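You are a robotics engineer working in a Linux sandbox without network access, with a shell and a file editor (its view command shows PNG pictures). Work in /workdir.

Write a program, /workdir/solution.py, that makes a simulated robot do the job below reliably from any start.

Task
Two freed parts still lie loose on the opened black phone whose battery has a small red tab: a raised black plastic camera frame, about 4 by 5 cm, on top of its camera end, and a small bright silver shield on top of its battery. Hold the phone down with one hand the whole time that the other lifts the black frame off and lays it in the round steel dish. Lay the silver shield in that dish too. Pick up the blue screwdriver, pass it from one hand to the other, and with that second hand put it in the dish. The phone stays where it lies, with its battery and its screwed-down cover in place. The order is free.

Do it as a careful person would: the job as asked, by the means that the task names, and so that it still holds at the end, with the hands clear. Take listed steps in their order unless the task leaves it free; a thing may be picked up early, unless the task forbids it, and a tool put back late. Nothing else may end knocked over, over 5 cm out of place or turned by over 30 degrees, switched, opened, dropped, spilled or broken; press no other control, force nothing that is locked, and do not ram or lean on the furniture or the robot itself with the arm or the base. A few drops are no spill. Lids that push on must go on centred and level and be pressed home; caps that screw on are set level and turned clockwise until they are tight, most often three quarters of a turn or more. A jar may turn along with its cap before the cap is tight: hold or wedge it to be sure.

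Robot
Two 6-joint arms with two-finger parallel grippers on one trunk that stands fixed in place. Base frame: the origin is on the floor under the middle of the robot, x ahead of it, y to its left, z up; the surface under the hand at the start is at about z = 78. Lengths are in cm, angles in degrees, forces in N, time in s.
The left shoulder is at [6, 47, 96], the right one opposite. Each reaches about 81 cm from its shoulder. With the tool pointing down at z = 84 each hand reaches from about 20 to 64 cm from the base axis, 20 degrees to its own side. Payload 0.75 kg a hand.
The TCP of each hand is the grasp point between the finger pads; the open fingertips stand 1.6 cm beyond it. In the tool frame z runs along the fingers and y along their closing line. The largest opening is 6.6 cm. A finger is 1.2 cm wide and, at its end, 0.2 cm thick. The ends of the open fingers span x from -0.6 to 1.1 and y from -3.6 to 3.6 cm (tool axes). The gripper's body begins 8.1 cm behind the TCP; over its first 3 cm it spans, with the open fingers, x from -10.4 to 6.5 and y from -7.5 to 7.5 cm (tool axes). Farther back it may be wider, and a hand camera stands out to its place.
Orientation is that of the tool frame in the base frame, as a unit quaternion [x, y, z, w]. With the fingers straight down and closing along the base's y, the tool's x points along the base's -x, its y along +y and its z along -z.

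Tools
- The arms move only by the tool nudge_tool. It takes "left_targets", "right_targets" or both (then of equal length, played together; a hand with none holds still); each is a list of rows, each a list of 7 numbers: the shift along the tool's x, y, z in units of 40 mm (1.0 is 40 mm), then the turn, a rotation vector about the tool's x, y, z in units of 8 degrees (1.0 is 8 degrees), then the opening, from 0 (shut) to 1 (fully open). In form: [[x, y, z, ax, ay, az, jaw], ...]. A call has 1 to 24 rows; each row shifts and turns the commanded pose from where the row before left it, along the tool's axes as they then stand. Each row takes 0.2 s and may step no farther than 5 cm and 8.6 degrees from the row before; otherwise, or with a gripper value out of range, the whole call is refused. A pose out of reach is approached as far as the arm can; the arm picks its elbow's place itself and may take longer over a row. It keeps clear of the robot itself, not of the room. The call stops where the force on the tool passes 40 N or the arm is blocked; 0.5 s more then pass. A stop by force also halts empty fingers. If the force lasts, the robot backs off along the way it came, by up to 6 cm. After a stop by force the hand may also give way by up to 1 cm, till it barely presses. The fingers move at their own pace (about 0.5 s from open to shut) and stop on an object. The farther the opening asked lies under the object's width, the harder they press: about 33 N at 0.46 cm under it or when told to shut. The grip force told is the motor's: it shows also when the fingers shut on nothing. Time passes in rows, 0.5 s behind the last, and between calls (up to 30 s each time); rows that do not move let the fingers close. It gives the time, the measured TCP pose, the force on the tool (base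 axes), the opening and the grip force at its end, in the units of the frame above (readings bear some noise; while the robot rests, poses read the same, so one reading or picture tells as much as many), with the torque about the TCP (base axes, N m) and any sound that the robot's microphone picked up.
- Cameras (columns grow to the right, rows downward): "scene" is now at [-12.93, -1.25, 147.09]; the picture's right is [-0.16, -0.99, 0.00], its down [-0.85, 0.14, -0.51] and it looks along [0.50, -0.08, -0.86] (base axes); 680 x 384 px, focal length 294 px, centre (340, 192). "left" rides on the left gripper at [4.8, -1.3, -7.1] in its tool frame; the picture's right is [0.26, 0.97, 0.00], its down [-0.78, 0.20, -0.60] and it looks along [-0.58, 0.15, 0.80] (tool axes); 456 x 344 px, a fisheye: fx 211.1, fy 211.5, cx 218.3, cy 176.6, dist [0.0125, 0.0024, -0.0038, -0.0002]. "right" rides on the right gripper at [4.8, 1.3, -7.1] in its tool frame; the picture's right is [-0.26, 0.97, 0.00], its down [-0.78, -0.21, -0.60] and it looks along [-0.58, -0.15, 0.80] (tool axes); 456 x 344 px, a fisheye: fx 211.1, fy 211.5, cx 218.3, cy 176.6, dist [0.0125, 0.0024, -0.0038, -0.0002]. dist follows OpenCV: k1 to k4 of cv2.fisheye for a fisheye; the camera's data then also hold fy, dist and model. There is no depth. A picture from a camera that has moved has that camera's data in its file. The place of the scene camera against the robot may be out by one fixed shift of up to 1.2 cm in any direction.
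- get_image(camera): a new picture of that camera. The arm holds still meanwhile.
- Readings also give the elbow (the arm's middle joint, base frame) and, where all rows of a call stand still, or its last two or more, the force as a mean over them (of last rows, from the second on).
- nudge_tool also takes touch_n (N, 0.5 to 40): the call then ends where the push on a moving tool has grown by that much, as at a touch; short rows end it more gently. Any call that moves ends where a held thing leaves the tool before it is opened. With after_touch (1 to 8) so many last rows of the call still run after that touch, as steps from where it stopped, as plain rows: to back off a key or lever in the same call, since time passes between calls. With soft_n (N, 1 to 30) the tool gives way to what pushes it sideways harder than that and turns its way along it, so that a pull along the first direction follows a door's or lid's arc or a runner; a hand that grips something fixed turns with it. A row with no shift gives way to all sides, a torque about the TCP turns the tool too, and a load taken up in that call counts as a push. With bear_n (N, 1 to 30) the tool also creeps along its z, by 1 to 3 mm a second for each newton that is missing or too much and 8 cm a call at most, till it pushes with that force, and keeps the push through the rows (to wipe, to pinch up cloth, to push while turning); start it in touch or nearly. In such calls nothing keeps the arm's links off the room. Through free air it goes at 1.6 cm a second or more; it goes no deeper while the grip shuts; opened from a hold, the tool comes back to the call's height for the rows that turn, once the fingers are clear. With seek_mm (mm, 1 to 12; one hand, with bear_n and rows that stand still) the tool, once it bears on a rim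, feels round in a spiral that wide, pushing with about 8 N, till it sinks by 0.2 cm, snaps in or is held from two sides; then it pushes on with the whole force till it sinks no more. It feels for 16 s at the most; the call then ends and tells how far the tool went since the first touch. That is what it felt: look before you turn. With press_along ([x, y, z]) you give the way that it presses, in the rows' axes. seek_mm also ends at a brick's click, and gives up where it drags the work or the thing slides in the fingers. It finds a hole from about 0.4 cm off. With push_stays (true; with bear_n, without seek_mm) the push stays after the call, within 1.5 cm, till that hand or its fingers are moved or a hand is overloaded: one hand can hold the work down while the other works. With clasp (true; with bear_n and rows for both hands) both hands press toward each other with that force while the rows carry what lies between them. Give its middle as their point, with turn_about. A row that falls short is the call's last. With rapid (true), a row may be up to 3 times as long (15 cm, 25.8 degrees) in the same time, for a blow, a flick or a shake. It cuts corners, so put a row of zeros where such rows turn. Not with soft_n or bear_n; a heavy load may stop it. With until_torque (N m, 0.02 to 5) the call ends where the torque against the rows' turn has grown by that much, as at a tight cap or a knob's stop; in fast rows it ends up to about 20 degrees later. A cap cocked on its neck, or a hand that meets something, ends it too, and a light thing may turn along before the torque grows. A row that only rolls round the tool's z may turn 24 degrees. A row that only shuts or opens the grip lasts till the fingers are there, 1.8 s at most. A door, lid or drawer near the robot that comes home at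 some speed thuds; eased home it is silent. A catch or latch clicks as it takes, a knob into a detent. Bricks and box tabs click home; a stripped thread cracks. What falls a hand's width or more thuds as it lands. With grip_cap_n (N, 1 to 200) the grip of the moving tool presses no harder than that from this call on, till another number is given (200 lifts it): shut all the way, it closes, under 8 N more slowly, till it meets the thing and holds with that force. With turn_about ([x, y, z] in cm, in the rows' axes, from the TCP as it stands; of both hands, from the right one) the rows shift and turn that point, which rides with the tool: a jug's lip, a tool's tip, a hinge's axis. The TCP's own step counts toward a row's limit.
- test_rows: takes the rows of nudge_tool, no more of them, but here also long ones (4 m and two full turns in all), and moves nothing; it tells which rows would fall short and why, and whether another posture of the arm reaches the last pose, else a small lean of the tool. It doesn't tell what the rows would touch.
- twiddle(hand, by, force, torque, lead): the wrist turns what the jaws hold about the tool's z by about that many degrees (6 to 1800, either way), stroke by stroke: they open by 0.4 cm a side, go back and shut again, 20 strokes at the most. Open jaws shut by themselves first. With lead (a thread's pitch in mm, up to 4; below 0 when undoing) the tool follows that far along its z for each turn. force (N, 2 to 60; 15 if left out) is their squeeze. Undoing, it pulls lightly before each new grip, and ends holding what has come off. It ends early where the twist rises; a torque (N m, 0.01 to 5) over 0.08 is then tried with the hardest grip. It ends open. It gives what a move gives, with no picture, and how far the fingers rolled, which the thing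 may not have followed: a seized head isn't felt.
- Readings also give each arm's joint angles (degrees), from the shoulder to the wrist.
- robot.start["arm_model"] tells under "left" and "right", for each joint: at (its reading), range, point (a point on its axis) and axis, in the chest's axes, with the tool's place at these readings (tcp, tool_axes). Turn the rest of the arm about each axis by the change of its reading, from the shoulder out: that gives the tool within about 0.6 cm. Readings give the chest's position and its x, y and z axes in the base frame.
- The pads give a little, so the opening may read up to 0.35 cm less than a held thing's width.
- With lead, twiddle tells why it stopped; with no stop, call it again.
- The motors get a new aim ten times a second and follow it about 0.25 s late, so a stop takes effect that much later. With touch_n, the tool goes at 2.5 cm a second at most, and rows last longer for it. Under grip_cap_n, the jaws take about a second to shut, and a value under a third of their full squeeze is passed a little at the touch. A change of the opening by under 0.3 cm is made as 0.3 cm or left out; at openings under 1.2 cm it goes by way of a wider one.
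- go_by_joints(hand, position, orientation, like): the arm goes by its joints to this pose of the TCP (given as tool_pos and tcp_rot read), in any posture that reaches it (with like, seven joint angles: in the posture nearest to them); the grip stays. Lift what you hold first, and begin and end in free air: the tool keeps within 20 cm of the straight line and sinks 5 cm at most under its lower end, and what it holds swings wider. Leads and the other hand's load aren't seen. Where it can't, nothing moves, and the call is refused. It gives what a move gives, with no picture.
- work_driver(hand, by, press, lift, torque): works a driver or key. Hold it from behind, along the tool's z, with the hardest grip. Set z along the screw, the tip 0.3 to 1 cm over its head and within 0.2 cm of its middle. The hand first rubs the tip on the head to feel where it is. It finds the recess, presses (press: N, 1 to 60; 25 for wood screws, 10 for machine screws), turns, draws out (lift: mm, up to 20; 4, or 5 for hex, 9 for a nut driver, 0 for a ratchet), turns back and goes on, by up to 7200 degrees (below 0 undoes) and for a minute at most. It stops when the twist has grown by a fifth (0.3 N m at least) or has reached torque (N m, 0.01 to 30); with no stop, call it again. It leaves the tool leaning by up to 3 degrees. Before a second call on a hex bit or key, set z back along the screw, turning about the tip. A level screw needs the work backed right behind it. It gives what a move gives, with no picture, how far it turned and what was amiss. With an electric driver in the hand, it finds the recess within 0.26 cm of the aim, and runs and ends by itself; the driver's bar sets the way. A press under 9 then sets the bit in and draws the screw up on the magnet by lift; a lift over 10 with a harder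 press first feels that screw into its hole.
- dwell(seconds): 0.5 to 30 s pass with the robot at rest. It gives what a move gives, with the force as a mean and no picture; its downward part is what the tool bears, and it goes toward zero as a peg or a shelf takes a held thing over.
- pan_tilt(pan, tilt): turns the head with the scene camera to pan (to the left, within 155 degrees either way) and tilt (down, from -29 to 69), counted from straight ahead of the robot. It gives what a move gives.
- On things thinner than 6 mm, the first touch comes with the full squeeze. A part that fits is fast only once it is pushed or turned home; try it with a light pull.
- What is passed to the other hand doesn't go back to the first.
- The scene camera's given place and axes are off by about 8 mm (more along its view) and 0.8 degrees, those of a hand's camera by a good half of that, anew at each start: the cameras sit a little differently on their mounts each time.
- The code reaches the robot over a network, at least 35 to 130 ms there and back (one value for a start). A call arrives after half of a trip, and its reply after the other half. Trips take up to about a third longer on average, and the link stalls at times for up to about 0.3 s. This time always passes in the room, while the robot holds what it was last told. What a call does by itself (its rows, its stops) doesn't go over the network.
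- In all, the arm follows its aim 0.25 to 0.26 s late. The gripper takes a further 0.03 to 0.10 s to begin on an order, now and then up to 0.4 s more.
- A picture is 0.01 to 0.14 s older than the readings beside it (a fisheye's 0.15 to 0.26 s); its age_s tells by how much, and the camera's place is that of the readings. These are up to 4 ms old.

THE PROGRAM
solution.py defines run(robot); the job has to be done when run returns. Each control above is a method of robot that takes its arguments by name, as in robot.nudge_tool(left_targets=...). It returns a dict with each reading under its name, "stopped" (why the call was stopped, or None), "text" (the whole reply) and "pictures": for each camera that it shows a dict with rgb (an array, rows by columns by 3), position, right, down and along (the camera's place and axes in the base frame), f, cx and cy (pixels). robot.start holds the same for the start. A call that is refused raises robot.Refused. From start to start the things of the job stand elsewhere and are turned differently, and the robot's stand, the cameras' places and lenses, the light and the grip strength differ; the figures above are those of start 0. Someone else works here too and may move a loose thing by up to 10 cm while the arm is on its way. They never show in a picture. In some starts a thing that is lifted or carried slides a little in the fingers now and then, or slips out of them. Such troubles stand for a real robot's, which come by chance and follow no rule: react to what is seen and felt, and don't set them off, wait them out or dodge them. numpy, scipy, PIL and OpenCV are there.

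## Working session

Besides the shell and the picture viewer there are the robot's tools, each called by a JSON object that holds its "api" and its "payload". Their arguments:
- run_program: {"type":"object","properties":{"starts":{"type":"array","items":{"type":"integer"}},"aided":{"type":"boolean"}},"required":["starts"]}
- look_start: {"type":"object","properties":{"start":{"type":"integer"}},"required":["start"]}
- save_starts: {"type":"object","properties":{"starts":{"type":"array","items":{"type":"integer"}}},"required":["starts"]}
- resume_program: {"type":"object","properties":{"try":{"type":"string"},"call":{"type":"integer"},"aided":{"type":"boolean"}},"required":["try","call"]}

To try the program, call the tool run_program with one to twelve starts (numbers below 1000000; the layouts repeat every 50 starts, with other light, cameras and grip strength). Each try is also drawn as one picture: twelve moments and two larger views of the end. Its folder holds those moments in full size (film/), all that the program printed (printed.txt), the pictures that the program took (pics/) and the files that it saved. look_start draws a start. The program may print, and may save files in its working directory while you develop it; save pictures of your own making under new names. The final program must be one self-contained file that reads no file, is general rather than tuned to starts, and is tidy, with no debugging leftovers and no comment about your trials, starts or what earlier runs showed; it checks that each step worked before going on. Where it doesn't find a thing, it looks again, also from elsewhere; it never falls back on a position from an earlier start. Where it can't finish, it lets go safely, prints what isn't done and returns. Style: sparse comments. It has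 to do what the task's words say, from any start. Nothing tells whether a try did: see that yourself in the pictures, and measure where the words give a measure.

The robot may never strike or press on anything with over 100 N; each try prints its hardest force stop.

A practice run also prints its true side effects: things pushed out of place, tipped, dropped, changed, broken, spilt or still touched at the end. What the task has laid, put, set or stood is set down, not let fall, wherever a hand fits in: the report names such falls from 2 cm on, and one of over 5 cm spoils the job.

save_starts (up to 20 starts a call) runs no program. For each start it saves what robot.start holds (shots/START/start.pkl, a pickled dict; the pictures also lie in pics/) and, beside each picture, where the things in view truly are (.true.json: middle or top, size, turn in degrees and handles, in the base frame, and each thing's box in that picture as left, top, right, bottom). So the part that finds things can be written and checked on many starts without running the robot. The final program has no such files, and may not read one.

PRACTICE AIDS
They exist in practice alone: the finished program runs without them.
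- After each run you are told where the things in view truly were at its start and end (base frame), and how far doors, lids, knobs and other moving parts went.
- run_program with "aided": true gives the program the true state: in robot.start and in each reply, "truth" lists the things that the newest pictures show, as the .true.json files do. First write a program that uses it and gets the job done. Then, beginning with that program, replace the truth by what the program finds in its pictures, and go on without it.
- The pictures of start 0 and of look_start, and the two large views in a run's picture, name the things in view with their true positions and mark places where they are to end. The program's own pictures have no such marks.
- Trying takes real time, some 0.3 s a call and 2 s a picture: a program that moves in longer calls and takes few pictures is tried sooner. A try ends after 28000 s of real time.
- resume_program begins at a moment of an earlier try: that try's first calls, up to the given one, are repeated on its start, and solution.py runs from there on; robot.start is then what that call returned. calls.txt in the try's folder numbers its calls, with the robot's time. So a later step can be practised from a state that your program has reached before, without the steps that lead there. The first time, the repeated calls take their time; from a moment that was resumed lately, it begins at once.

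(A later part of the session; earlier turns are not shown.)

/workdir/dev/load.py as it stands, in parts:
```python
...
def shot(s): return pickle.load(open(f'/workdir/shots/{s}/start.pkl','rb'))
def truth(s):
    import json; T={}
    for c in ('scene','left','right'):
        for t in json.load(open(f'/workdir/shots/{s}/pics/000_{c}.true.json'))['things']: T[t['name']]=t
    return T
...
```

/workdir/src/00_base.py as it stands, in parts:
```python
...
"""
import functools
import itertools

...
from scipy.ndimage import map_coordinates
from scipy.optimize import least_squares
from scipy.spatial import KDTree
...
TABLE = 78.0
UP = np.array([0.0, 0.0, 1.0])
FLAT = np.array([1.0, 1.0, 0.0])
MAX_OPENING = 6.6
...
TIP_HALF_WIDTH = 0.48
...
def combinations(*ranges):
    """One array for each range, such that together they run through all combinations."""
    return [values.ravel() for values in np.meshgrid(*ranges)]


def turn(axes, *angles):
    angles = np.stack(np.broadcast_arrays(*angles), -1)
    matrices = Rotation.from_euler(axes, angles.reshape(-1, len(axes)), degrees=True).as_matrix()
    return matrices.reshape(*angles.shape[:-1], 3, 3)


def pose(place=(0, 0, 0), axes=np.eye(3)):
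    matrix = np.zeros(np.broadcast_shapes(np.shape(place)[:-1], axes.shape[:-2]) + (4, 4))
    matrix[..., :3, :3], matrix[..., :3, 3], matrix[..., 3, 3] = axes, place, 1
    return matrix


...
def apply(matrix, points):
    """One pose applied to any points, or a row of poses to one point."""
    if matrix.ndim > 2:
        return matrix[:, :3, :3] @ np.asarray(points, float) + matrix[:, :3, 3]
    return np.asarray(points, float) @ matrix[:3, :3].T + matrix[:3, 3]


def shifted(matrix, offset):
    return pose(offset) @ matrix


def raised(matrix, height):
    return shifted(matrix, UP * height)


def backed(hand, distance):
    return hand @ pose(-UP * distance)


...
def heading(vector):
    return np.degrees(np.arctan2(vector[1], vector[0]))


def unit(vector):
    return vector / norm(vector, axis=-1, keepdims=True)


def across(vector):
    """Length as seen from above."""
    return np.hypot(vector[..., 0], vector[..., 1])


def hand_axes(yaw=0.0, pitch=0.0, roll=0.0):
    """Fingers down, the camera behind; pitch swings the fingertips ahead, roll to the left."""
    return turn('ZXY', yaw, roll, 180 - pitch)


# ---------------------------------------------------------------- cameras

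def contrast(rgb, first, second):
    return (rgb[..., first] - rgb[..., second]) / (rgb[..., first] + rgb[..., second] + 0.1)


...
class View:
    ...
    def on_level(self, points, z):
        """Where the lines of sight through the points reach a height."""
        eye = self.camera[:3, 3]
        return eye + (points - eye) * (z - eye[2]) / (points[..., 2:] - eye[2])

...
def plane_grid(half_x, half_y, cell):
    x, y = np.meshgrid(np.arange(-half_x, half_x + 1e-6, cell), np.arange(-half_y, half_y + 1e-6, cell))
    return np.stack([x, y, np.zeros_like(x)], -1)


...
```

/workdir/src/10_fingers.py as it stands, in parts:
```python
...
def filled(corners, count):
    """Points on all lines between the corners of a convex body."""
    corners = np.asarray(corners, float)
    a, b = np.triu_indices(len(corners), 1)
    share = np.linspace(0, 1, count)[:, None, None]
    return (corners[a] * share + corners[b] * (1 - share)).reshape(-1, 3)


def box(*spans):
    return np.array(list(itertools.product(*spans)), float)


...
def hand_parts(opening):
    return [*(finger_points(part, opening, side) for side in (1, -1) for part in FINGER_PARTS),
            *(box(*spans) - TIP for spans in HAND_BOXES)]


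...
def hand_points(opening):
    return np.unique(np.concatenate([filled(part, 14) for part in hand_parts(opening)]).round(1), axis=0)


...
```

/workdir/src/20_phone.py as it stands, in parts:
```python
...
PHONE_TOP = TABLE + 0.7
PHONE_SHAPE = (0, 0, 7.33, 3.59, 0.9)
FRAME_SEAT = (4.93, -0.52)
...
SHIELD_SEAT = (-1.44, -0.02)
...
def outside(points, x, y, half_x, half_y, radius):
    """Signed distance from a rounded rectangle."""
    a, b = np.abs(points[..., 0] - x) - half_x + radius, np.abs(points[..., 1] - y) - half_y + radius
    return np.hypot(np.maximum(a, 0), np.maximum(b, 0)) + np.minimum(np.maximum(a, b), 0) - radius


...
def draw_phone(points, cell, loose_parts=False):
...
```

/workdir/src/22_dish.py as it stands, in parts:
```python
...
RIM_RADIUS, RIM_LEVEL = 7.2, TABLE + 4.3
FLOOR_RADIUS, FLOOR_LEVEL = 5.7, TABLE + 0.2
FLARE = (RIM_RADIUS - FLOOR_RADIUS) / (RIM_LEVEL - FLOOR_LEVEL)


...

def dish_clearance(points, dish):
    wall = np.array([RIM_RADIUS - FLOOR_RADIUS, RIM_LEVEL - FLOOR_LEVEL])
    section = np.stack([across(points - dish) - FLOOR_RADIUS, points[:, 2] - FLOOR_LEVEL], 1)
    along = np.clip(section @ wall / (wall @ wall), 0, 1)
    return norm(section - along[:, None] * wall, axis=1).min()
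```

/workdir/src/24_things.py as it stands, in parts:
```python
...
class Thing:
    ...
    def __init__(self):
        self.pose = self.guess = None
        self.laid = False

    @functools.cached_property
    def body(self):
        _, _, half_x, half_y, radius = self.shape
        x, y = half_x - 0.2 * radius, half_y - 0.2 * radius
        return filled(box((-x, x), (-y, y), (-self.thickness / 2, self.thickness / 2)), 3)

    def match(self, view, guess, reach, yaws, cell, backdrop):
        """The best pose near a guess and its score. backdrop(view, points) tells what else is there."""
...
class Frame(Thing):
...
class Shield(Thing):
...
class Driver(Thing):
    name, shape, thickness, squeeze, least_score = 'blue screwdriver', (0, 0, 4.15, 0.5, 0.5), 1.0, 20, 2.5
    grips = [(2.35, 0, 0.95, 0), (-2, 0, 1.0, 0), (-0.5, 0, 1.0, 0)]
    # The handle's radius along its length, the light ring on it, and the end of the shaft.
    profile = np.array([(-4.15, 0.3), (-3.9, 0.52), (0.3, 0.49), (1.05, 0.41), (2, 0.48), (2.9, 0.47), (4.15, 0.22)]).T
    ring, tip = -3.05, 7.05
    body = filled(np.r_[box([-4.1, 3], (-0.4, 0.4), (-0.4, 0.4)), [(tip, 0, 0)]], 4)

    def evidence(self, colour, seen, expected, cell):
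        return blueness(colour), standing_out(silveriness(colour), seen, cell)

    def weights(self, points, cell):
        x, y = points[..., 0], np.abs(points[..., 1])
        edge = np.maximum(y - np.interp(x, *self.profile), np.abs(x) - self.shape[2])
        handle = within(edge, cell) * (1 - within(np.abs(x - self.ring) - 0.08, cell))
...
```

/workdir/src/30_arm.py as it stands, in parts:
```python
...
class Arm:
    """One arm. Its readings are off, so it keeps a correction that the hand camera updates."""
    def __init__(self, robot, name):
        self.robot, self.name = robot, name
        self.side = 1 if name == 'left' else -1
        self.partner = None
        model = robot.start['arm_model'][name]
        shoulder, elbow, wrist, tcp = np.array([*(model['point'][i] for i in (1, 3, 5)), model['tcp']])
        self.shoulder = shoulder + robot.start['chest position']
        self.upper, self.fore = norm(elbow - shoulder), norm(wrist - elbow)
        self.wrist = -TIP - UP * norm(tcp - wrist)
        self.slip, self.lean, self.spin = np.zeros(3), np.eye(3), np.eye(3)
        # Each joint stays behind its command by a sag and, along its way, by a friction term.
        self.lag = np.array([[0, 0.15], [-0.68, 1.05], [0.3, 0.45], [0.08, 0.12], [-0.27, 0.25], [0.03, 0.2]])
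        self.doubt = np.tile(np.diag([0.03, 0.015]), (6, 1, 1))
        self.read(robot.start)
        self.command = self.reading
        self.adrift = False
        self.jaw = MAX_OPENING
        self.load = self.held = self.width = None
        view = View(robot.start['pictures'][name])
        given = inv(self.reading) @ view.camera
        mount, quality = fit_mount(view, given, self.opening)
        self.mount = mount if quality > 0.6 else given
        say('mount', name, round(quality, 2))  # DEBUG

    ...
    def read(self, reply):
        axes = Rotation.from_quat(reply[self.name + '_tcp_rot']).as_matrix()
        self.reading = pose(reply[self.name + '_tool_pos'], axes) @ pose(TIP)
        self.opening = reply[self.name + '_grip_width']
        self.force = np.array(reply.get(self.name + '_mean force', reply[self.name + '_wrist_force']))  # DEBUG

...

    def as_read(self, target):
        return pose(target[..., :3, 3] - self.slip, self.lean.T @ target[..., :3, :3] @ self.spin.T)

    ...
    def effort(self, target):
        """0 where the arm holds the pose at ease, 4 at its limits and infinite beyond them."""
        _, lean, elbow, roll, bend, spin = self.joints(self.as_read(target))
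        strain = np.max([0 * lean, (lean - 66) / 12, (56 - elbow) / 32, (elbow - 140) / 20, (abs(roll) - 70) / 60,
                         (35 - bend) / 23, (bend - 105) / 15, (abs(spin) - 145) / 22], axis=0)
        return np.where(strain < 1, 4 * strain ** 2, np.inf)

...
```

View /workdir/v/a.png

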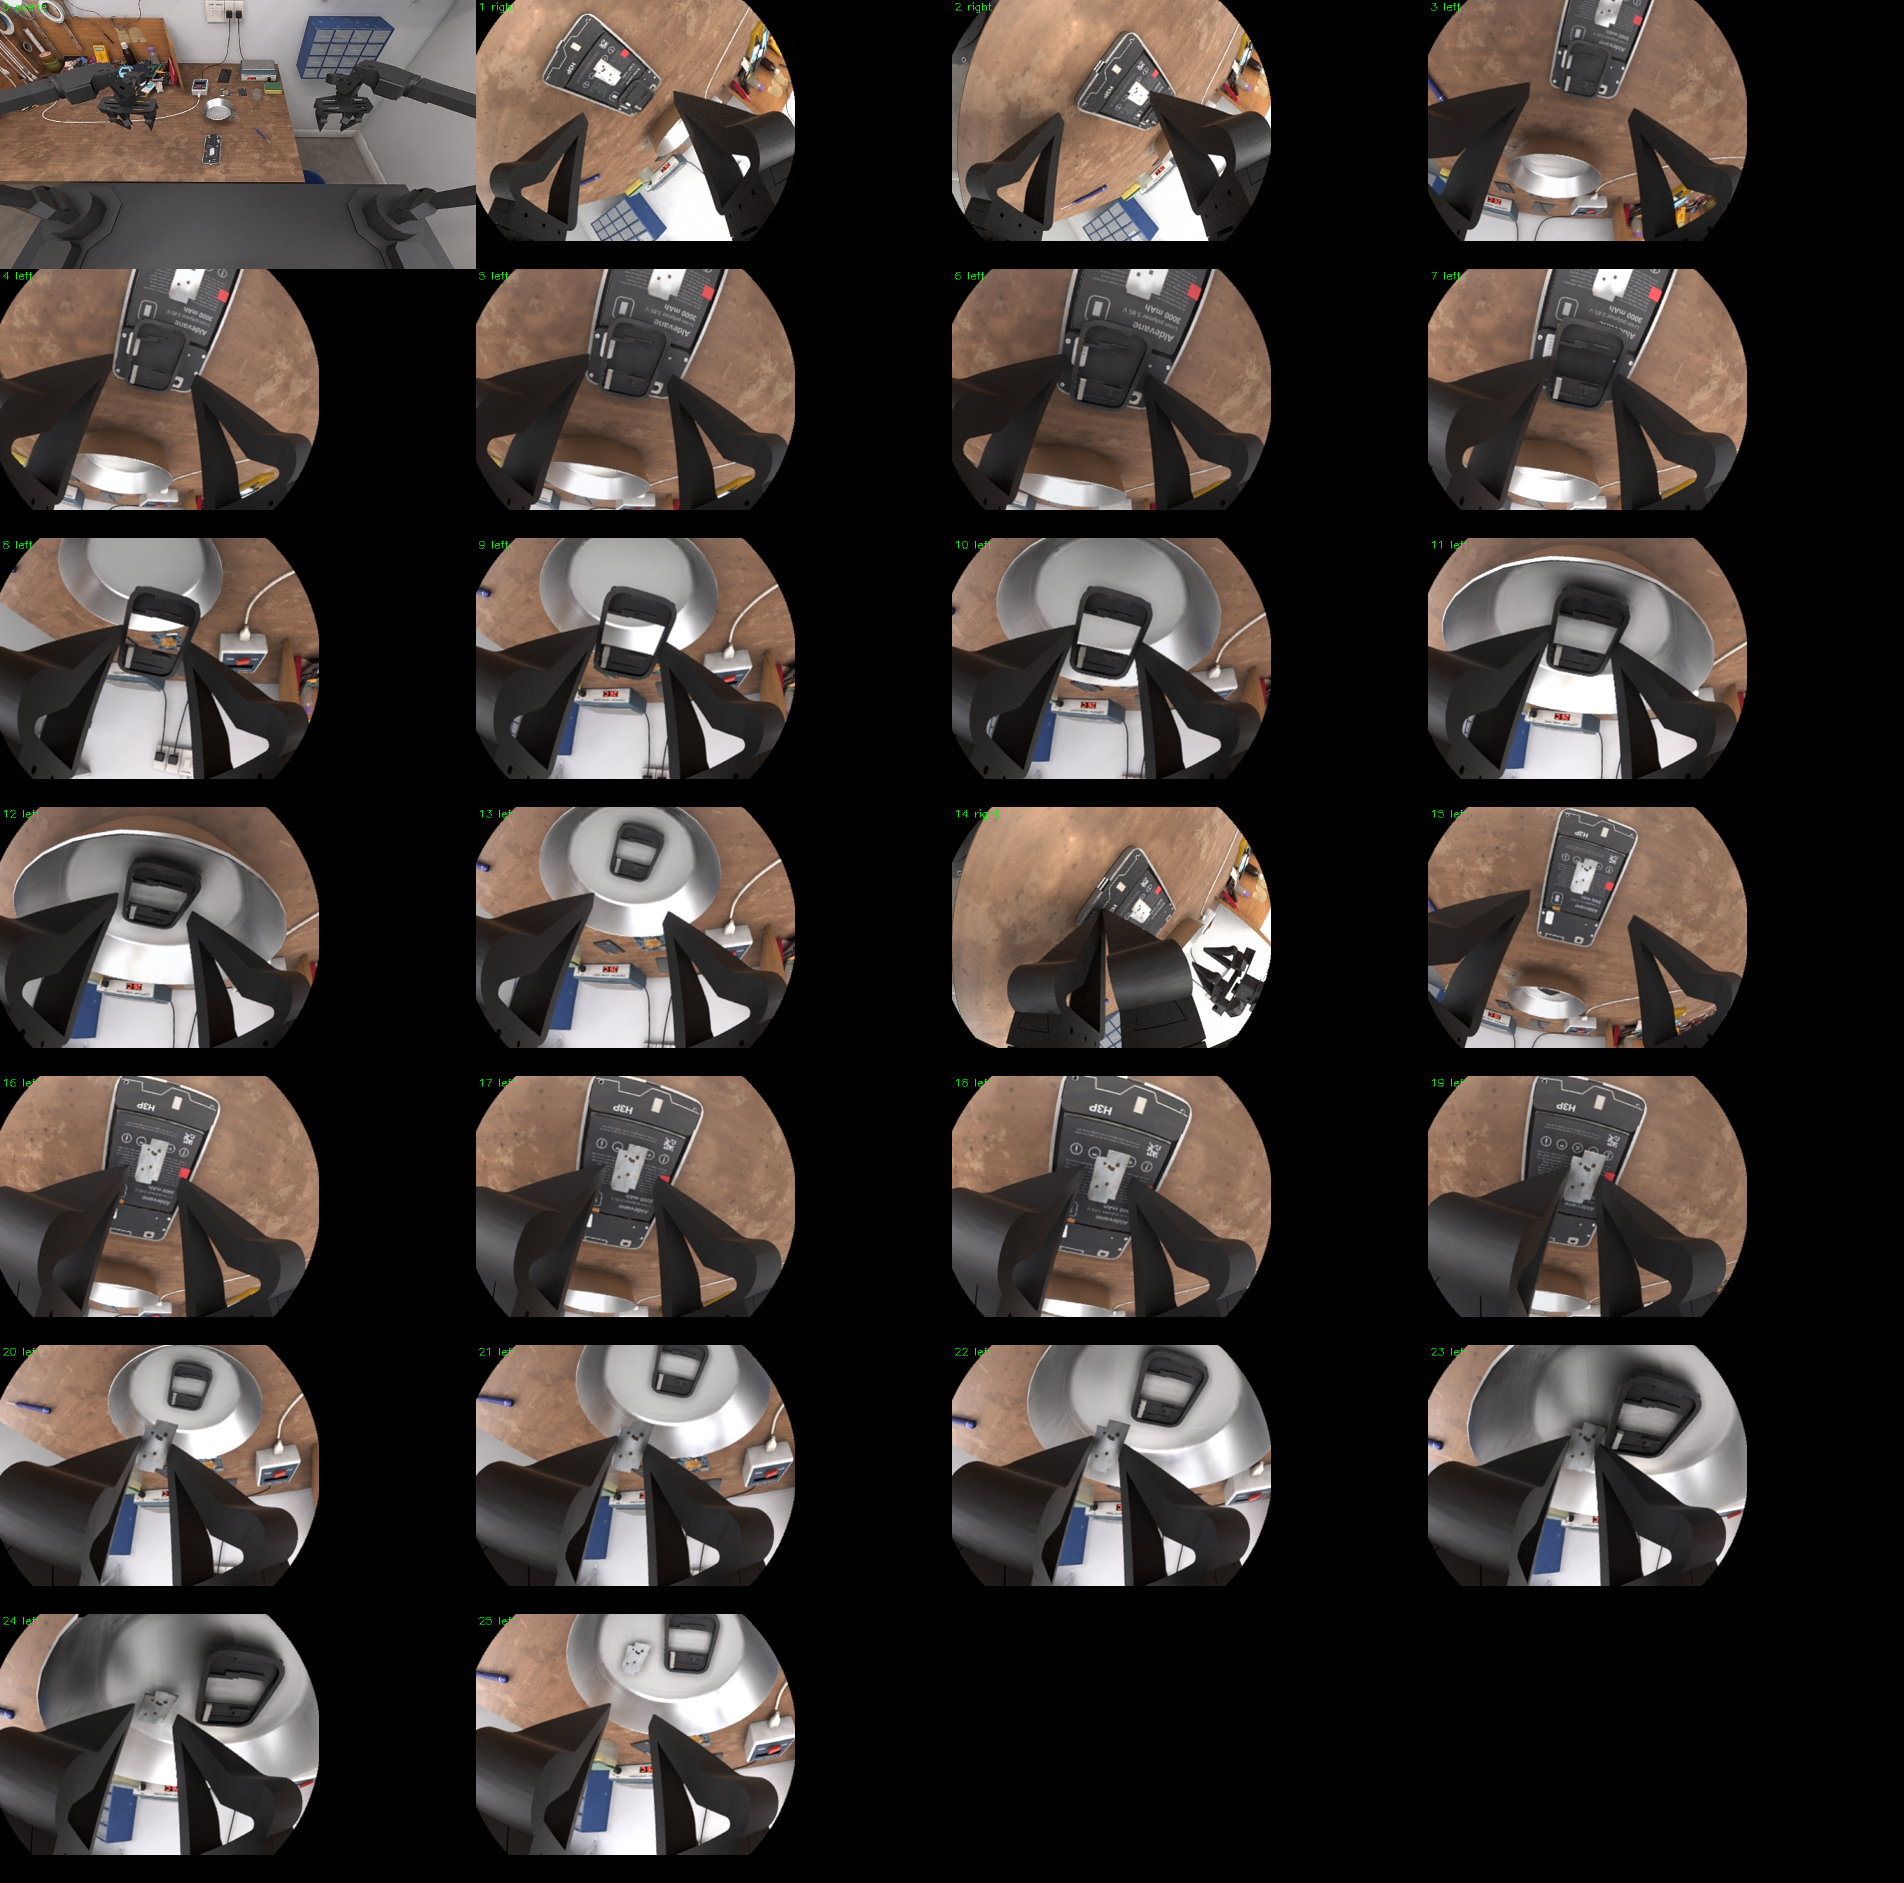

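```bash
cd /workdir && python3 - <<'E'
import re
def sub(f,a,b):
    s=open(f).read(); assert s.count(a)==1,(f,a,s.count(a)); open(f,'w').write(s.replace(a,b))
sub('src/00_base.py','from scipy.optimize import least_squares','from scipy.optimize import least_squares, linprog')
sub('src/00_base.py','''def hand_axes(''','''def best_first(costs):
    order = np.argsort(costs)
    return order[np.isfinite(costs[order])]


def hand_axes(''')
sub('src/00_base.py','''    return turn('ZXY', yaw, roll, 180 - pitch)
''','''    return turn('ZXY', yaw, roll, 180 - pitch)


def tips_on(spot, axes):
    """The hand whose fingertip edge rests on a spot with its lower corner."""
    edge = axes[..., 0]
    return pose(spot + edge * TIP_HALF_WIDTH * np.clip(8 * edge[..., 2:], -1, 1), axes)
''')
sub('src/10_fingers.py','''    return (corners[a] * share + corners[b] * (1 - share)).reshape(-1, 3)''','''    return np.unique((corners[a] * share + corners[b] * (1 - share)).reshape(-1, 3).round(2), axis=0)''')
sub('src/10_fingers.py','''    return np.unique(np.concatenate([filled(part, 14) for part in hand_parts(opening)]).round(1), axis=0)''','''    return np.concatenate([filled(part, 10) for part in hand_parts(opening)])''')
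sub('src/22_dish.py','''FLARE = (RIM_RADIUS - FLOOR_RADIUS) / (RIM_LEVEL - FLOOR_LEVEL)
''','')
sub('src/22_dish.py','''def dish_clearance(''','''def dish_profile(radius, margin):
    """The dish's height at a distance from its middle, its wall thickened by a margin."""
    return np.interp(radius, [FLOOR_RADIUS - margin, RIM_RADIUS - margin, RIM_RADIUS + margin, RIM_RADIUS + margin + 0.1],
                     [FLOOR_LEVEL, RIM_LEVEL + margin, RIM_LEVEL + margin, PHONE_TOP + margin])


def dish_clearance(''')
sub('src/24_things.py','''        return filled(box((-x, x), (-y, y), (-self.thickness / 2, self.thickness / 2)), 3)''','''        return filled(box((-x, x), (-y, y), (-self.thickness / 2, self.thickness / 2)), 5)''')
sub('src/24_things.py','''filled(np.r_[box([-4.1, 3], (-0.4, 0.4), (-0.4, 0.4)), [(tip, 0, 0)]], 4)''','''np.r_[box(np.linspace(-4.1, 3, 6), (-0.3, 0.3), (-0.5, 0.5)), box((5, 6, tip), [0], [0])]''')
sub('src/30_arm.py','''        self.partner = None
''','''        self.partner = self.exit = None
''')
E
cat > src/35_bench.py <<'E'
# ---------------------------------------------------------------- the bench

BASE_PLATE = (18.2, 83.5)
Grasp = collections.namedtuple('Grasp', 'x yaw pitch width opening way_out')


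class Bench:
    """Where things lie, and the poses that follow from it for the hands."""

    def __init__(self):
        self.phone = self.dish = None
        self.frame, self.shield, self.driver = self.things = Frame(), Shield(), Driver()

    def in_dish(self, place):
        return across(place - self.dish) < FLOOR_RADIUS

    def move_dish(self, dish):
        for thing in self.things:
            if thing.pose is not None and self.in_dish(thing.pose[:3, 3]):
                thing.lies(shifted(thing.pose, dish - self.dish))
        self.dish = dish

    def level(self, points, ignored):
        """Height of whatever lies under a cluster of points."""
        if self.in_dish(points.reshape(-1, 3).mean(0)):
            height = dish_profile(across(points - self.dish), -0.1)
        else:
            height = np.where(outside(apply(inv(self.phone), points), *PHONE_SHAPE) < 0, PHONE_TOP, TABLE)
        for thing in self.things:
            if thing is not ignored and thing.pose is not None:
                over = outside(apply(inv(thing.pose), points * FLAT + UP * thing.pose[2, 3]), *thing.shape) < 0
                height = np.maximum(height, over * (thing.pose[2, 3] + thing.thickness / 2))
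        return height

    def resting(self, thing, guess):
        """The pose in which a thing comes to rest there, tilted if it lies across an edge."""
        flat = pose(guess[:3, 3] * FLAT, turn('z', heading(guess[:3, 0])))
        needed = self.level(apply(flat, thing.body), thing) - thing.body[:, 2]
        z, *slopes = linprog([1, 0, 0], -np.c_[np.ones_like(needed), thing.body[:, :2]], -needed,
                             bounds=[(0, None), (-0.4, 0.4), (-0.4, 0.4)]).x
        return flat @ pose(UP * z, turn('yx', *np.degrees(np.arctan(slopes)) * [-1, 1]))

    def room(self, hand, points, other_hand=None):
        """Distance of a hand from the dish, the robot's base plate and the other hand, and of its body from the bench."""
        placed = apply(hand, points)
        room = min(dish_clearance(placed, self.dish), np.maximum(*(placed[:, ::2] - BASE_PLATE).T).min(),
                   placed[points[:, 2] < -5, 2].min() - PHONE_TOP)
        if other_hand is not None:
            room = min(room, other_hand.query(placed[::2], distance_upper_bound=5)[0].min() - 0.8)
        return room

    # ------------------------------------------------------------ recognising things

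    def backdrop(self, thing, view, points):
        """The colours to expect without the thing, and where it can be told from them."""
        phone = draw_phone(apply(inv(self.phone), view.on_level(points, PHONE_TOP)), norm(points[0, 1] - points[0, 0]))
        at_rim, at_floor = (across(view.on_level(points, z) - self.dish) for z in (RIM_LEVEL, FLOOR_LEVEL))
        usable = (((at_rim > RIM_RADIUS + 0.3) & (at_floor > FLOOR_RADIUS + 0.2))
                  | ((at_rim < RIM_RADIUS - 0.3) & (at_floor < FLOOR_RADIUS + 0.5)))
        if thing is self.shield and self.frame.pose is not None:
            on_frame = apply(inv(self.frame.pose), view.on_level(points, self.frame.pose[2, 3]))
            usable &= outside(on_frame, *self.frame.window) > 0.3
        return np.dstack([phone] * 3), usable

    def track(self, view, thing, guess, reach):
        """Find a thing close to a guessed pose."""
        backdrop = functools.partial(self.backdrop, thing)
        for reach, yaws in ((reach, range(-12, 13, 4)), (0.4, range(-3, 4))):
            level = self.resting(thing, guess)[2, 3]
            guess = self.resting(thing, pose(view.on_level(guess[:3, 3], level), guess[:3, :3]))
            guess, score = thing.match(view, guess, reach, yaws, 0.07, backdrop)
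        say('track', thing.name, guess[:3, 3], round(heading(guess[:3, 0])), 'up', guess[2, :2], 'score', round(score, 2), verdict(self, thing, guess))  # DEBUG
        if score > thing.least_score:
            thing.lies(self.resting(thing, guess))
        return score > thing.least_score

    def search(self, view, thing, spot, reach):
        """Find a thing that lies any way round."""
        guess, score = thing.match(view, pose(spot * FLAT + UP * PHONE_TOP), reach, range(0, 360, 10), 0.15,
                                   functools.partial(self.backdrop, thing))
        say('search', thing.name, guess[:3, 3], 'score', round(score, 2))  # DEBUG
        return self.track(view, thing, guess, 0.7)

    # ------------------------------------------------------------ planning

    def viewpoint(self, arm, spot):
        """A pose from which the hand's camera sees a spot well, or None."""
        outward = spot - arm.shoulder
        yaw, pitch, short, height = combinations(np.arange(-90, 91, 15), np.arange(0, 46, 5), (-1, 2, 5), (7, 10))
        places = spot * FLAT - short[:, None] * unit(outward * FLAT) + (TABLE + height)[:, None] * UP
        hands = pose(places, hand_axes(heading(outward) + yaw, pitch))
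        cost = arm.effort(hands) + pitch / 30 + np.abs(yaw) / 300 + np.abs(short) / 6 + height / 5
        other = arm.partner.space()
        return next((hands[i] for i in best_first(cost) if self.room(hands[i], hand_points(MAX_OPENING), other) > 1.5), None)

    def pinch(self, thing, grasp):
        """The hand's pose for a grasp, and how far the fingertips then reach down the thing's sides."""
        spot = apply(thing.pose, (grasp.x, 0, 0))
        facing = heading(thing.pose[:3, 0]) + grasp.yaw
        swept = box((-0.3, 0.3), np.outer((-0.5, 0.5), (grasp.width, grasp.opening + 0.6)).ravel(), [0])
        level = self.level(spot + swept @ turn('z', facing).T, thing).max()
        slant = abs(turn('z', facing)[:, 1] @ thing.pose[:3, 2]) * grasp.width / 2
        return (tips_on(spot * FLAT + UP * level, hand_axes(facing, grasp.pitch)),
                spot[2] + thing.thickness / 2 - slant - level)

    def grasps(self, arm, thing, grips):
        """The ways to pinch a thing where it lies, with their costs, the handiest first."""
        options = []
        for (x, yaw, width, cost), flip, pitch in itertools.product(grips, (0, 180), range(-30, 46, 5)):
            for play in (1.8, 1.2, 0.7):
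                grasp = Grasp(x, yaw + flip, pitch, width, min(width + play, MAX_OPENING), UP)
                hand, bite = self.pinch(thing, grasp)
                shallow = max(0, 1 - bite / thing.thickness)
                options.append((cost + abs(pitch) / 40 + (1.8 - grasp.opening + width) + 3 * min(shallow, 2), grasp, hand))
        costs, grasps, hands = zip(*options)
        costs = costs + arm.effort(np.array(hands))
        other = arm.partner.space()
        tried = set()
        for i in best_first(costs):
            grasp, hand = grasps[i], hands[i]
            points = np.r_[hand_points(grasp.opening), apply(inv(hand) @ raised(thing.pose, 0.5), thing.body)]
            for way_out in (UP, unit(UP + 0.7 * unit((hand[:3, 3] - self.dish) * FLAT))):
                way = [shifted(hand, way_out * distance) for distance in (0, 2, 4, 6)]
                if (grasp[:3] not in tried and np.isfinite(arm.effort(way[-1]))
                        and all(self.room(p, hand_points(grasp.opening), other) > 0.5 for p in way)
                        and all(self.room(p, points) > 0.2 for p in way[1:])):
                    tried.add(grasp[:3])
                    yield costs[i], grasp._replace(way_out=way_out), hand

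    def holding(self, arm, picker_points):
        """Where shut fingers press on the phone's far end from the frame, out of the picker's way, or None."""
        y, yaw, pitch, roll = combinations((-2, 2), np.arange(-90, 91, 15), np.arange(0, 46, 5), np.arange(-50, 51, 10))
        hands = self.phone @ tips_on(np.c_[0 * y - 6.3, y, 0 * y], hand_axes(yaw, pitch, roll))
        cost = arm.effort(hands) + arm.effort(raised(hands, 6)) + np.where(hands[:, 2, 2] < -0.55, 4 * hands[:, 2, 2], np.inf)
        taken = KDTree(picker_points)
        rooms = functools.cache(lambda i: min(self.room(hands[i], hand_points(0), taken), self.room(raised(hands[i], 2), hand_points(MAX_OPENING))))
        return next((hands[i] for least in (2.5, 1.8, 1.2) for i in best_first(cost) if rooms(i) > least), None)

    def laying(self, arm, thing, held, opening):
        """The cost and the hand's pose for setting a held thing down in the dish."""
        spots = plane_grid(3, 3, 0.75).reshape(-1, 1, 3)
        parts = [(apply(held, thing.body) - held[:3, 3], 0.1), (hand_points(opening) - held[:3, 3], 0.6)]
        options = []
        for axes in hand_axes(0, *combinations(np.arange(0, 56, 5), np.arange(-30, 31, 15))):
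            height = 0
            for points, margin in parts:
                points = points @ axes.T
                points = points[points[:, 2] < 5] + spots
                height = np.maximum(height, (dish_profile(across(points), margin) - points[..., 2]).max(1))
            middles = spots[:, 0] + height[:, None] * UP
            options.append(pose(middles - axes @ held[:3, 3], axes)[height < FLOOR_LEVEL + thing.thickness / 2 + 1.7])
        facings = pose(self.dish * FLAT, turn('z', heading(self.dish - arm.shoulder) + np.arange(-60, 61, 10)))
        hands = (facings[:, None] @ np.concatenate(options)).reshape(-1, 4, 4)
        middles = apply(hands, held[:3, 3])
        cost = arm.effort(hands) + arm.effort(raised(hands, 6)) / 2 + middles[:, 2] - FLOOR_LEVEL + 0.05 * across(middles - self.dish)
        best = best_first(cost)[:1500]
        if not len(best):
            return np.inf, None
        lowest = np.r_[apply(held, thing.body), box((-0.5, 0.5), (-opening / 2 - 0.5, opening / 2 + 0.5), [0])]
        points = lowest @ hands[best, :3, :3].transpose(0, 2, 1) + hands[best, None, :3, 3]
        level = self.level(points, thing)
        crowded = level > dish_profile(across(points - self.dish), 0) + 0.02
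        cost = cost[best] + 2 * crowded.mean(1) + crowded[:, -4:].any(1)
        i = cost.argmin()
        return cost[i], raised(hands[best[i]], max(0, (level - points[..., 2])[i].max()))

    def free_spot(self):
        """Bare wood beside the phone."""
        return self.phone[:3, 3] * FLAT + (-3, -11, TABLE)

    def taking(self, taker):
        """Grips near the screwdriver's butt, in its frame, with the cost of laying it down from them."""
        grips = [pose((x, 0, 0), hand_axes(0, pitch)) @ pose(UP * 0.9) for x in (-2.2, -1.2) for pitch in (20, 30, 40)]
        return [(self.laying(taker, self.driver, inv(grip), 1.6)[0], grip) for grip in grips]

    def meeting(self, giver, held, takings):
        """The cost, the screwdriver's pose and the taker's grip on it for the handover."""
        taker = giver.partner
        taken = KDTree(apply(inv(held), hand_points(2.5)))
        x, y, yaw, tilt, roll = combinations((0, 4), (-3, 0, 3), np.arange(-60, 61, 15), np.arange(-30, 31, 15), np.arange(-90, 91, 15))
        drivers = pose(self.free_spot() + np.c_[x, y, 0 * x + 9], turn('ZYX', yaw, tilt, roll))
        givers = drivers @ inv(held)
        giving = giver.effort(givers) + giver.effort(backed(givers, 5)) / 2 + np.abs(tilt) / 100
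        best = (np.inf, None, None)
        for (laying, grip), angle in itertools.product(takings, (60, 75, 90, 105)):
            grip = pose(axes=turn('x', angle * giver.side)) @ grip
            apart = taken.query(apply(grip, hand_points(4)), distance_upper_bound=3)[0].min()
            if apart < 1.6 or laying > best[0]:
                continue
            takers = drivers @ grip
            cost = (laying + max(0, 3 - apart) + giving + taker.effort(takers) + taker.effort(backed(takers, 7)) / 2
                    + 2 * (1 + takers[:, 2, 2]))
            for i in best_first(cost)[:20]:
                if cost[i] < best[0] and min(self.room(hand, hand_points(4)) for hand in (givers[i], takers[i], backed(takers[i], 7), backed(givers[i], 5))) > 2:
                    best = (cost[i], drivers[i], grip)
        return best


E
python3 - <<'E'
def sub(f,a,b):
    s=open(f).read(); assert s.count(a)==1,(f,a,s.count(a)); open(f,'w').write(s.replace(a,b))
import os; os.chdir('/workdir')
sub('src/00_base.py','import functools\n','import collections\nimport functools\n')
sub('src/24_things.py','''        self.laid = False

''','''        self.laid = False

    def lies(self, where):
        self.pose, self.guess = where, where[:3, 3]

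''')
sub('src/30_arm.py','''    def as_read(''','''    def space(self):
        return KDTree(apply(self.pose, self.points()))

    def as_read(''')
E
mv src/40_job.py src_old1/40_job_b.py
cat > dev/sim.py <<'E'
exec(open('/workdir/dev/load.py').read())
import time
def say(*a): pass
def keep(*a): pass
def verdict(*a): return ''
class R0: start=shot(0)
L,R=Arm(R0,'left'),Arm(R0,'right');L.partner,R.partner=R,L
for a in (L,R): a.reading=pose((28,30*a.side,100),hand_axes())
def bench(s):
    T=truth(s);b=Bench()
    b.phone=pose((*T['opened phone']['centre'][:2],PHONE_TOP));b.dish=np.array([*T['steel parts dish']['centre'][:2],RIM_LEVEL])
    b.frame.lies(b.resting(b.frame,b.phone@pose((*FRAME_SEAT,0))));b.shield.lies(b.resting(b.shield,b.phone@pose((*SHIELD_SEAT,0))))
    d=T['blue screwdriver'];b.dyaw=d['yaw'];b.dc=np.array(d['centre'])
    return b
def ang(h):
    e=Rotation.from_matrix(h[:3,:3]).as_euler('ZXY',degrees=True); return np.array([e[0],(180-e[2]+180)%360-180,e[1]]).round().astype(int)
E
cat > dev/h2.py <<'E'
exec(open('/workdir/dev/sim.py').read())
print(len(hand_points(3)),len(Frame().body))
for s in range(0,40):
    b=bench(s);out=f'{s:2d} ph {b.phone[0,3]:.0f},{b.phone[1,3]:2.0f} dish {b.dish[0]:.0f},{b.dish[1]:3.0f}'
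    arm=min((L,R),key=lambda a:across(b.frame.guess-a.shoulder)+across(b.dish-a.shoulder));out+=' '+arm.name[0]
    for th in (b.frame,b.shield):
        t=time.process_time()
        opts=[]
        for c,g,h in itertools.islice(b.grasps(arm,th,th.grips),12):
            held=inv(h)@th.pose;lc,lh=b.laying(arm,th,held,g.width+.7);opts.append((c+lc,c,g,h,lh,held))
        if not opts: out+=' none';continue
        tot,c,g,h,lh,held=min(opts,key=lambda o:o[0])
        if lh is None: out+=' nolay';continue
        out+=f' | x{g.x} y{g.yaw} p{g.pitch} c{c:.1f} lay{tot-c:.1f} {ang(lh)} fall {(lh@held)[2,3]-FLOOR_LEVEL-th.thickness/2:.1f} at {((lh@held)[:2,3]-b.dish[:2]).round(1)} t{time.process_time()-t:.1f}'
        if th is b.frame:
            t=time.process_time()
            pts=np.concatenate([apply(raised(h,z),hand_points(g.opening)) for z in (0,3,6)])
            hold=b.holding(arm.partner,pts)
            out+=' hold '+('NONE' if hold is None else f'{ang(hold)} e{arm.partner.effort(hold):.1f} r{b.room(hold,hand_points(0),KDTree(pts)):.1f}')+f' t{time.process_time()-t:.1f}'
        th.lies(b.resting(th,lh@held))
    print(out,flush=True)
E
timeout 550 python3 dev/h2.py
```

```text
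2128 83
 0 ph 36,10 dish 54,  1 l | x0 y0 p10 c0.2 lay1.5 [-54  35   0] fall 1.1 at [-0.4  0.6] t2.5 hold [-30  20  20] e0.0 r1.3 t1.2 | x0 y180 p0 c0.0 lay2.6 [-44  35  15] fall 1.2 at [2.1 2.2] t3.1
 1 ph 41, 5 dish 62,  6 l | x0 y0 p20 c0.5 lay2.3 [-26  40   0] fall 1.5 at [-0.7  0.3] t2.2 hold [-30  35  20] e0.0 r2.0 t2.0 | x0 y0 p5 c0.1 lay3.2 [-36  40 -15] fall 1.2 at [-1.8 -2.4] t2.7
 2 ph 36, 0 dish 57, -5 r | x0 y0 p20 c0.6 lay1.3 [39 35  0] fall 0.7 at [0.6 0.5] t2.3 hold NONE t3.1 | x0 y0 p10 c0.3 lay1.8 [39 25  0] fall 0.9 at [-2.3 -1.9] t2.6
 3 ph 36,10 dish 60,  6 l | x0 y0 p5 c0.1 lay2.0 [-37  35   0] fall 1.3 at [-1.2  0.9] t2.6 hold [ 90  40 -10] e3.6 r1.8 t1.2 | x0 y0 p5 c0.1 lay3.0 [-27  40  15] fall 1.2 at [1.4 2.7] t3.2
 4 ph 36, 5 dish 56, -2 l | x0 y0 p10 c0.2 lay2.7 [-44  40   0] fall 1.4 at [-0.5  0.5] t2.5 hold [-30  20  20] e0.0 r1.3 t1.9 | x0 y0 p15 c0.4 lay3.9 [-44  40 -15] fall 1.0 at [-2.1 -2.2] t2.0
 5 ph 36, 5 dish 57,  5 l | x0 y0 p10 c0.2 lay1.4 [-39  30   0] fall 1.0 at [-1.2  0.9] t1.3 hold [-30  20  20] e0.0 r1.3 t1.0 | x0 y180 p0 c0.0 lay1.9 [-89  25  30] fall 1.1 at [ 3.  -0.7] t2.1
 6 ph 41,10 dish 60,  5 l | x0 y0 p5 c0.1 lay2.1 [-38  35   0] fall 1.3 at [-1.2  0.9] t2.4 hold [-30  15  30] e0.0 r2.6 t0.1 | x0 y0 p10 c0.3 lay2.9 [-38  40 -15] fall 1.1 at [-1.8 -2.4] t3.0
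 7 ph 36,10 dish 54, -0 l | x0 y0 p5 c0.1 lay1.8 [-44  35   0] fall 1.3 at [-1.1  1. ] t2.3 hold [ 90  40 -10] e3.6 r1.8 t1.1 | x0 y0 p5 c0.1 lay2.8 [-54  40 -15] fall 1.2 at [-2.4 -1.7] t2.7
 8 ph 36,10 dish 57,  9 l | x0 y0 p15 c0.4 lay0.8 [-37  25   0] fall 0.5 at [-1.2  0.9] t2.5 hold NONE t1.4 | x0 y0 p5 c0.1 lay1.3 [  3  20 -30] fall 0.9 at [ 0.9 -3. ] t2.9
 9 ph 36, 5 dish 56,  2 l | x0 y0 p10 c0.2 lay1.6 [-42  35   0] fall 1.1 at [-0.6  0.5] t2.4 hold [-30  20  20] e0.0 r1.3 t1.5 | x0 y180 p10 c0.3 lay2.5 [-32  40  15] fall 1.1 at [1.6 2.5] t2.7
10 ph 36, 0 dish 59, -6 r | x0 y0 p20 c0.6 lay1.4 [48 35  0] fall 1.0 at [-0.5 -0.6] t2.6 hold NONE t3.5 | x0 y0 p15 c0.4 lay2.4 [48 40 15] fall 1.0 at [-2.2  2. ] t3.3
11 ph 36, 0 dish 58, -7 r | x0 y0 p20 c0.6 lay1.0 [38 30  0] fall 0.7 at [-0.6 -0.5] t2.0 hold NONE t1.8 | x0 y0 p5 c0.2 lay1.9 [-22  20  30] fall 1.2 at [ 3.1 -0.4] t1.7
12 ph 36, 0 dish 59, -6 r | x0 y0 p20 c0.6 lay1.4 [28 35  0] fall 1.0 at [-0.7 -0.4] t2.0 hold NONE t3.2 | x0 y0 p15 c0.4 lay2.4 [ 28  40 -15] fall 1.0 at [ 1.4 -2.6] t3.0
13 ph 36, 5 dish 56,  0 l | x0 y0 p5 c0.2 lay1.9 [-43  35   0] fall 1.3 at [-1.1  1. ] t2.3 hold [-30  15  20] e0.0 r1.6 t1.5 | x0 y180 p0 c0.0 lay3.0 [-43  40   0] fall 1.6 at [ 1.1 -1. ] t2.6
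14 ph 36, 5 dish 56, -6 r | x0 y0 p45 c1.4 lay1.0 [39 30  0] fall 0.7 at [-0.6 -0.5] t2.2 hold NONE t4.5 | x0 y0 p30 c1.0 lay1.7 [39 30 15] fall 0.9 at [-2.5  1.8] t2.6
15 ph 36, 5 dish 57, -4 l | x-1 y180 p0 c0.5 lay3.4 [-45  40   0] fall 1.7 at [-1.6  1.6] t2.2 hold NONE t2.9 | x0 y180 p5 c0.1 lay4.4 [-55  45  15] fall 1.7 at [2.3 0.7] t2.9
16 ph 36, 5 dish 60,  2 l | x0 y0 p10 c0.2 lay2.8 [-40  40   0] fall 1.4 at [-0.6  0.5] t2.6 hold [-30  20  20] e0.0 r1.3 t1.9 | x0 y0 p15 c0.4 lay4.0 [-40  40  15] fall 1.0 at [1.9 2.3] t2.1
17 ph 36, 5 dish 57,  4 l | x0 y0 p10 c0.2 lay1.5 [-30  35   0] fall 1.1 at [-0.7  0.4] t1.3 hold [-30  20  20] e0.0 r1.3 t0.9 | x0 y180 p0 c0.0 lay2.7 [-40  35 -15] fall 1.2 at [-1.9 -2.3] t1.8
18 ph 36, 5 dish 58,  5 l | x0 y0 p10 c0.2 lay1.5 [-29  35   0] fall 1.1 at [-0.7  0.4] t2.4 hold [-30  20  20] e0.0 r1.3 t1.7 | x0 y180 p0 c0.0 lay2.7 [-39  35 -15] fall 1.2 at [-1.9 -2.3] t3.0
19 ph 36, 0 dish 55, -7 r | x0 y0 p25 c0.6 lay0.4 [39 25  0] fall 0.0 at [0. 0.] t2.3 hold NONE t3.9 | x0 y0 p5 c0.2 lay1.3 [-1 10 30] fall 0.9 at [-2.2  3. ] t2.9
20 ph 36,15 dish 59, 10 l | x0 y0 p10 c0.2 lay1.2 [-35  30   0] fall 0.9 at [-0.6  0.4] t2.4 hold [ 60  30 -10] e0.2 r1.3 t0.7 | x0 y0 p0 c0.0 lay1.9 [-95  20  30] fall 1.4 at [ 1.2 -3.1] t2.8
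21 ph 36, 5 dish 55, -7 r | x0 y0 p35 c1.6 lay0.6 [39 30  0] fall 0.2 at [0.6 0.5] t1.9 hold NONE t4.9 | x0 y0 p30 c1.0 lay1.2 [39 20  0] fall 0.7 at [-2.3 -1.9] t3.3
22 ph 36,10 dish 58,  1 l | x0 y0 p10 c0.2 lay2.4 [-41  40   0] fall 1.4 at [-0.6  0.5] t2.6 hold [-30  20  20] e0.0 r1.3 t1.3 | x0 y180 p15 c0.4 lay3.3 [-41  40  15] fall 1.0 at [2.  2.2] t1.5
23 ph 36,10 dish 55,  6 l | x0 y0 p15 c0.4 lay0.8 [-40  25   0] fall 0.5 at [-1.2  1. ] t1.3 hold NONE t0.8 | x0 y180 p5 c0.1 lay1.2 [  0  20 -30] fall 0.9 at [ 0.8 -3. ] t2.5
24 ph 36, 5 dish 57,  3 l | x0 y0 p10 c0.2 lay1.8 [-41  35   0] fall 1.3 at [-1.1  1. ] t2.4 hold [-30  20  20] e0.0 r1.3 t1.7 | x0 y180 p5 c0.1 lay2.7 [-31  40  15] fall 1.2 at [1.5 2.6] t2.9
25 ph 36, 5 dish 56,  1 l | x0 y0 p5 c0.2 lay2.0 [-43  35   0] fall 1.3 at [-1.1  1. ] t2.3 hold [-30  15  20] e0.0 r1.6 t1.3 | x0 y180 p5 c0.1 lay3.0 [-53  40 -15] fall 1.2 at [-2.4 -1.8] t2.7
26 ph 36, 5 dish 54, -0 l | x0 y0 p5 c0.2 lay1.8 [-54  35   0] fall 1.3 at [-0.9  1.2] t2.2 hold [-30  15  20] e0.0 r1.6 t1.5 | x0 y180 p5 c0.1 lay2.6 [-14  40 -15] fall 1.4 at [-0.  -3.1] t2.9
27 ph 36, 5 dish 56, -3 l | x-1 y180 p0 c0.5 lay2.8 [-45  40   0] fall 1.7 at [-1.6  1.6] t1.9 hold NONE t2.6 | x0 y0 p5 c0.1 lay3.6 [-45  45  15] fall 1.7 at [2.1 1.1] t2.9
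28 ph 36, 0 dish 58, -0 r | x0 y0 p20 c0.6 lay2.5 [42 40  0] fall 1.5 at [-0.6 -0.5] t2.4 hold NONE t3.5 | x0 y0 p15 c0.4 lay3.5 [ 42  40 -15] fall 1.0 at [ 2.  -2.2] t2.5
29 ph 36,15 dish 61,  9 l | x0 y180 p10 c0.2 lay1.5 [-45  35   0] fall 1.1 at [-0.5  0.5] t1.3 hold [15 30 30] e2.1 r1.9 t0.6 | x0 y0 p0 c0.0 lay2.6 [-35  35  15] fall 1.2 at [1.7 2.5] t1.6
30 ph 41,10 dish 65,  8 l | x-1 y180 p0 c0.4 lay2.7 [-33  40   0] fall 1.7 at [-1.9  1.2] t2.0 hold [ 0 35 20] e0.0 r1.7 t1.5 | x0 y0 p5 c0.1 lay3.5 [-33  45 -15] fall 1.7 at [-0.6 -2.3] t2.7
31 ph 36, 0 dish 58, -6 r | x0 y0 p20 c0.6 lay1.2 [39 35  0] fall 0.7 at [0.6 0.5] t2.3 hold NONE t3.1 | x0 y0 p10 c0.3 lay1.8 [39 25  0] fall 0.9 at [-2.3 -1.9] t2.8
32 ph 36, 5 dish 59,  3 l | x0 y0 p5 c0.2 lay2.3 [-40  35   0] fall 1.3 at [-1.2  1. ] t2.2 hold [-30  15  20] e0.0 r1.6 t1.5 | x0 y180 p5 c0.1 lay3.1 [-40  40  15] fall 1.2 at [1.9 2.3] t2.6
33 ph 41, 5 dish 60,  3 l | x0 y0 p20 c0.5 lay2.5 [-39  40   0] fall 1.5 at [-0.6  0.5] t2.0 hold [-30  35  20] e0.0 r2.0 t1.7 | x0 y0 p15 c0.4 lay3.5 [-39  40  15] fall 1.0 at [1.9 2.3] t3.1
34 ph 36, 0 dish 59, -5 r | x0 y0 p20 c0.6 lay1.7 [39 35  0] fall 1.0 at [-0.6 -0.5] t2.4 hold NONE t3.5 | x0 y0 p10 c0.3 lay2.6 [49 40 15] fall 1.1 at [-2.3  2. ] t3.3
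35 ph 41, 0 dish 60, -3 r | x0 y0 p35 c0.9 lay2.6 [39 40  0] fall 1.6 at [-0.6 -0.5] t1.2 hold NONE t1.9 | x0 y0 p20 c0.5 lay3.3 [ 39  40 -15] fall 1.0 at [ 1.9 -2.3] t1.6
36 ph 36, 5 dish 61,  2 l | x-1 y180 p0 c0.5 lay2.7 [-29  40   0] fall 1.7 at [-2.   1.1] t2.3 hold NONE t2.6 | x0 y180 p5 c0.1 lay3.3 [-39  45  15] fall 1.7 at [2.  1.3] t2.8
37 ph 41,10 dish 65,  9 l | x0 y0 p10 c0.2 lay2.4 [-33  40   0] fall 1.4 at [-0.6  0.4] t2.3 hold [-30  20  30] e0.0 r2.6 t0.1 | x0 y180 p15 c0.4 lay3.5 [-33  40  15] fall 1.0 at [1.6 2.5] t2.6
38 ph 36, 5 dish 58,  1 l | x0 y0 p10 c0.2 lay2.2 [-51  40   0] fall 1.4 at [-0.5  0.6] t2.2 hold [-30  20  20] e0.0 r1.3 t1.7 | x0 y180 p5 c0.1 lay3.1 [-41  40  15] fall 1.2 at [2.  2.3] t2.8
39 ph 36, 5 dish 56, -4 l | x-1 y180 p0 c0.5 lay3.2 [-45  40   0] fall 1.7 at [-1.6  1.6] t2.2 hold NONE t2.2 | x0 y180 p5 c0.1 lay4.0 [-35  45 -15] fall 1.7 at [-0.7 -2.3] t3.0
```

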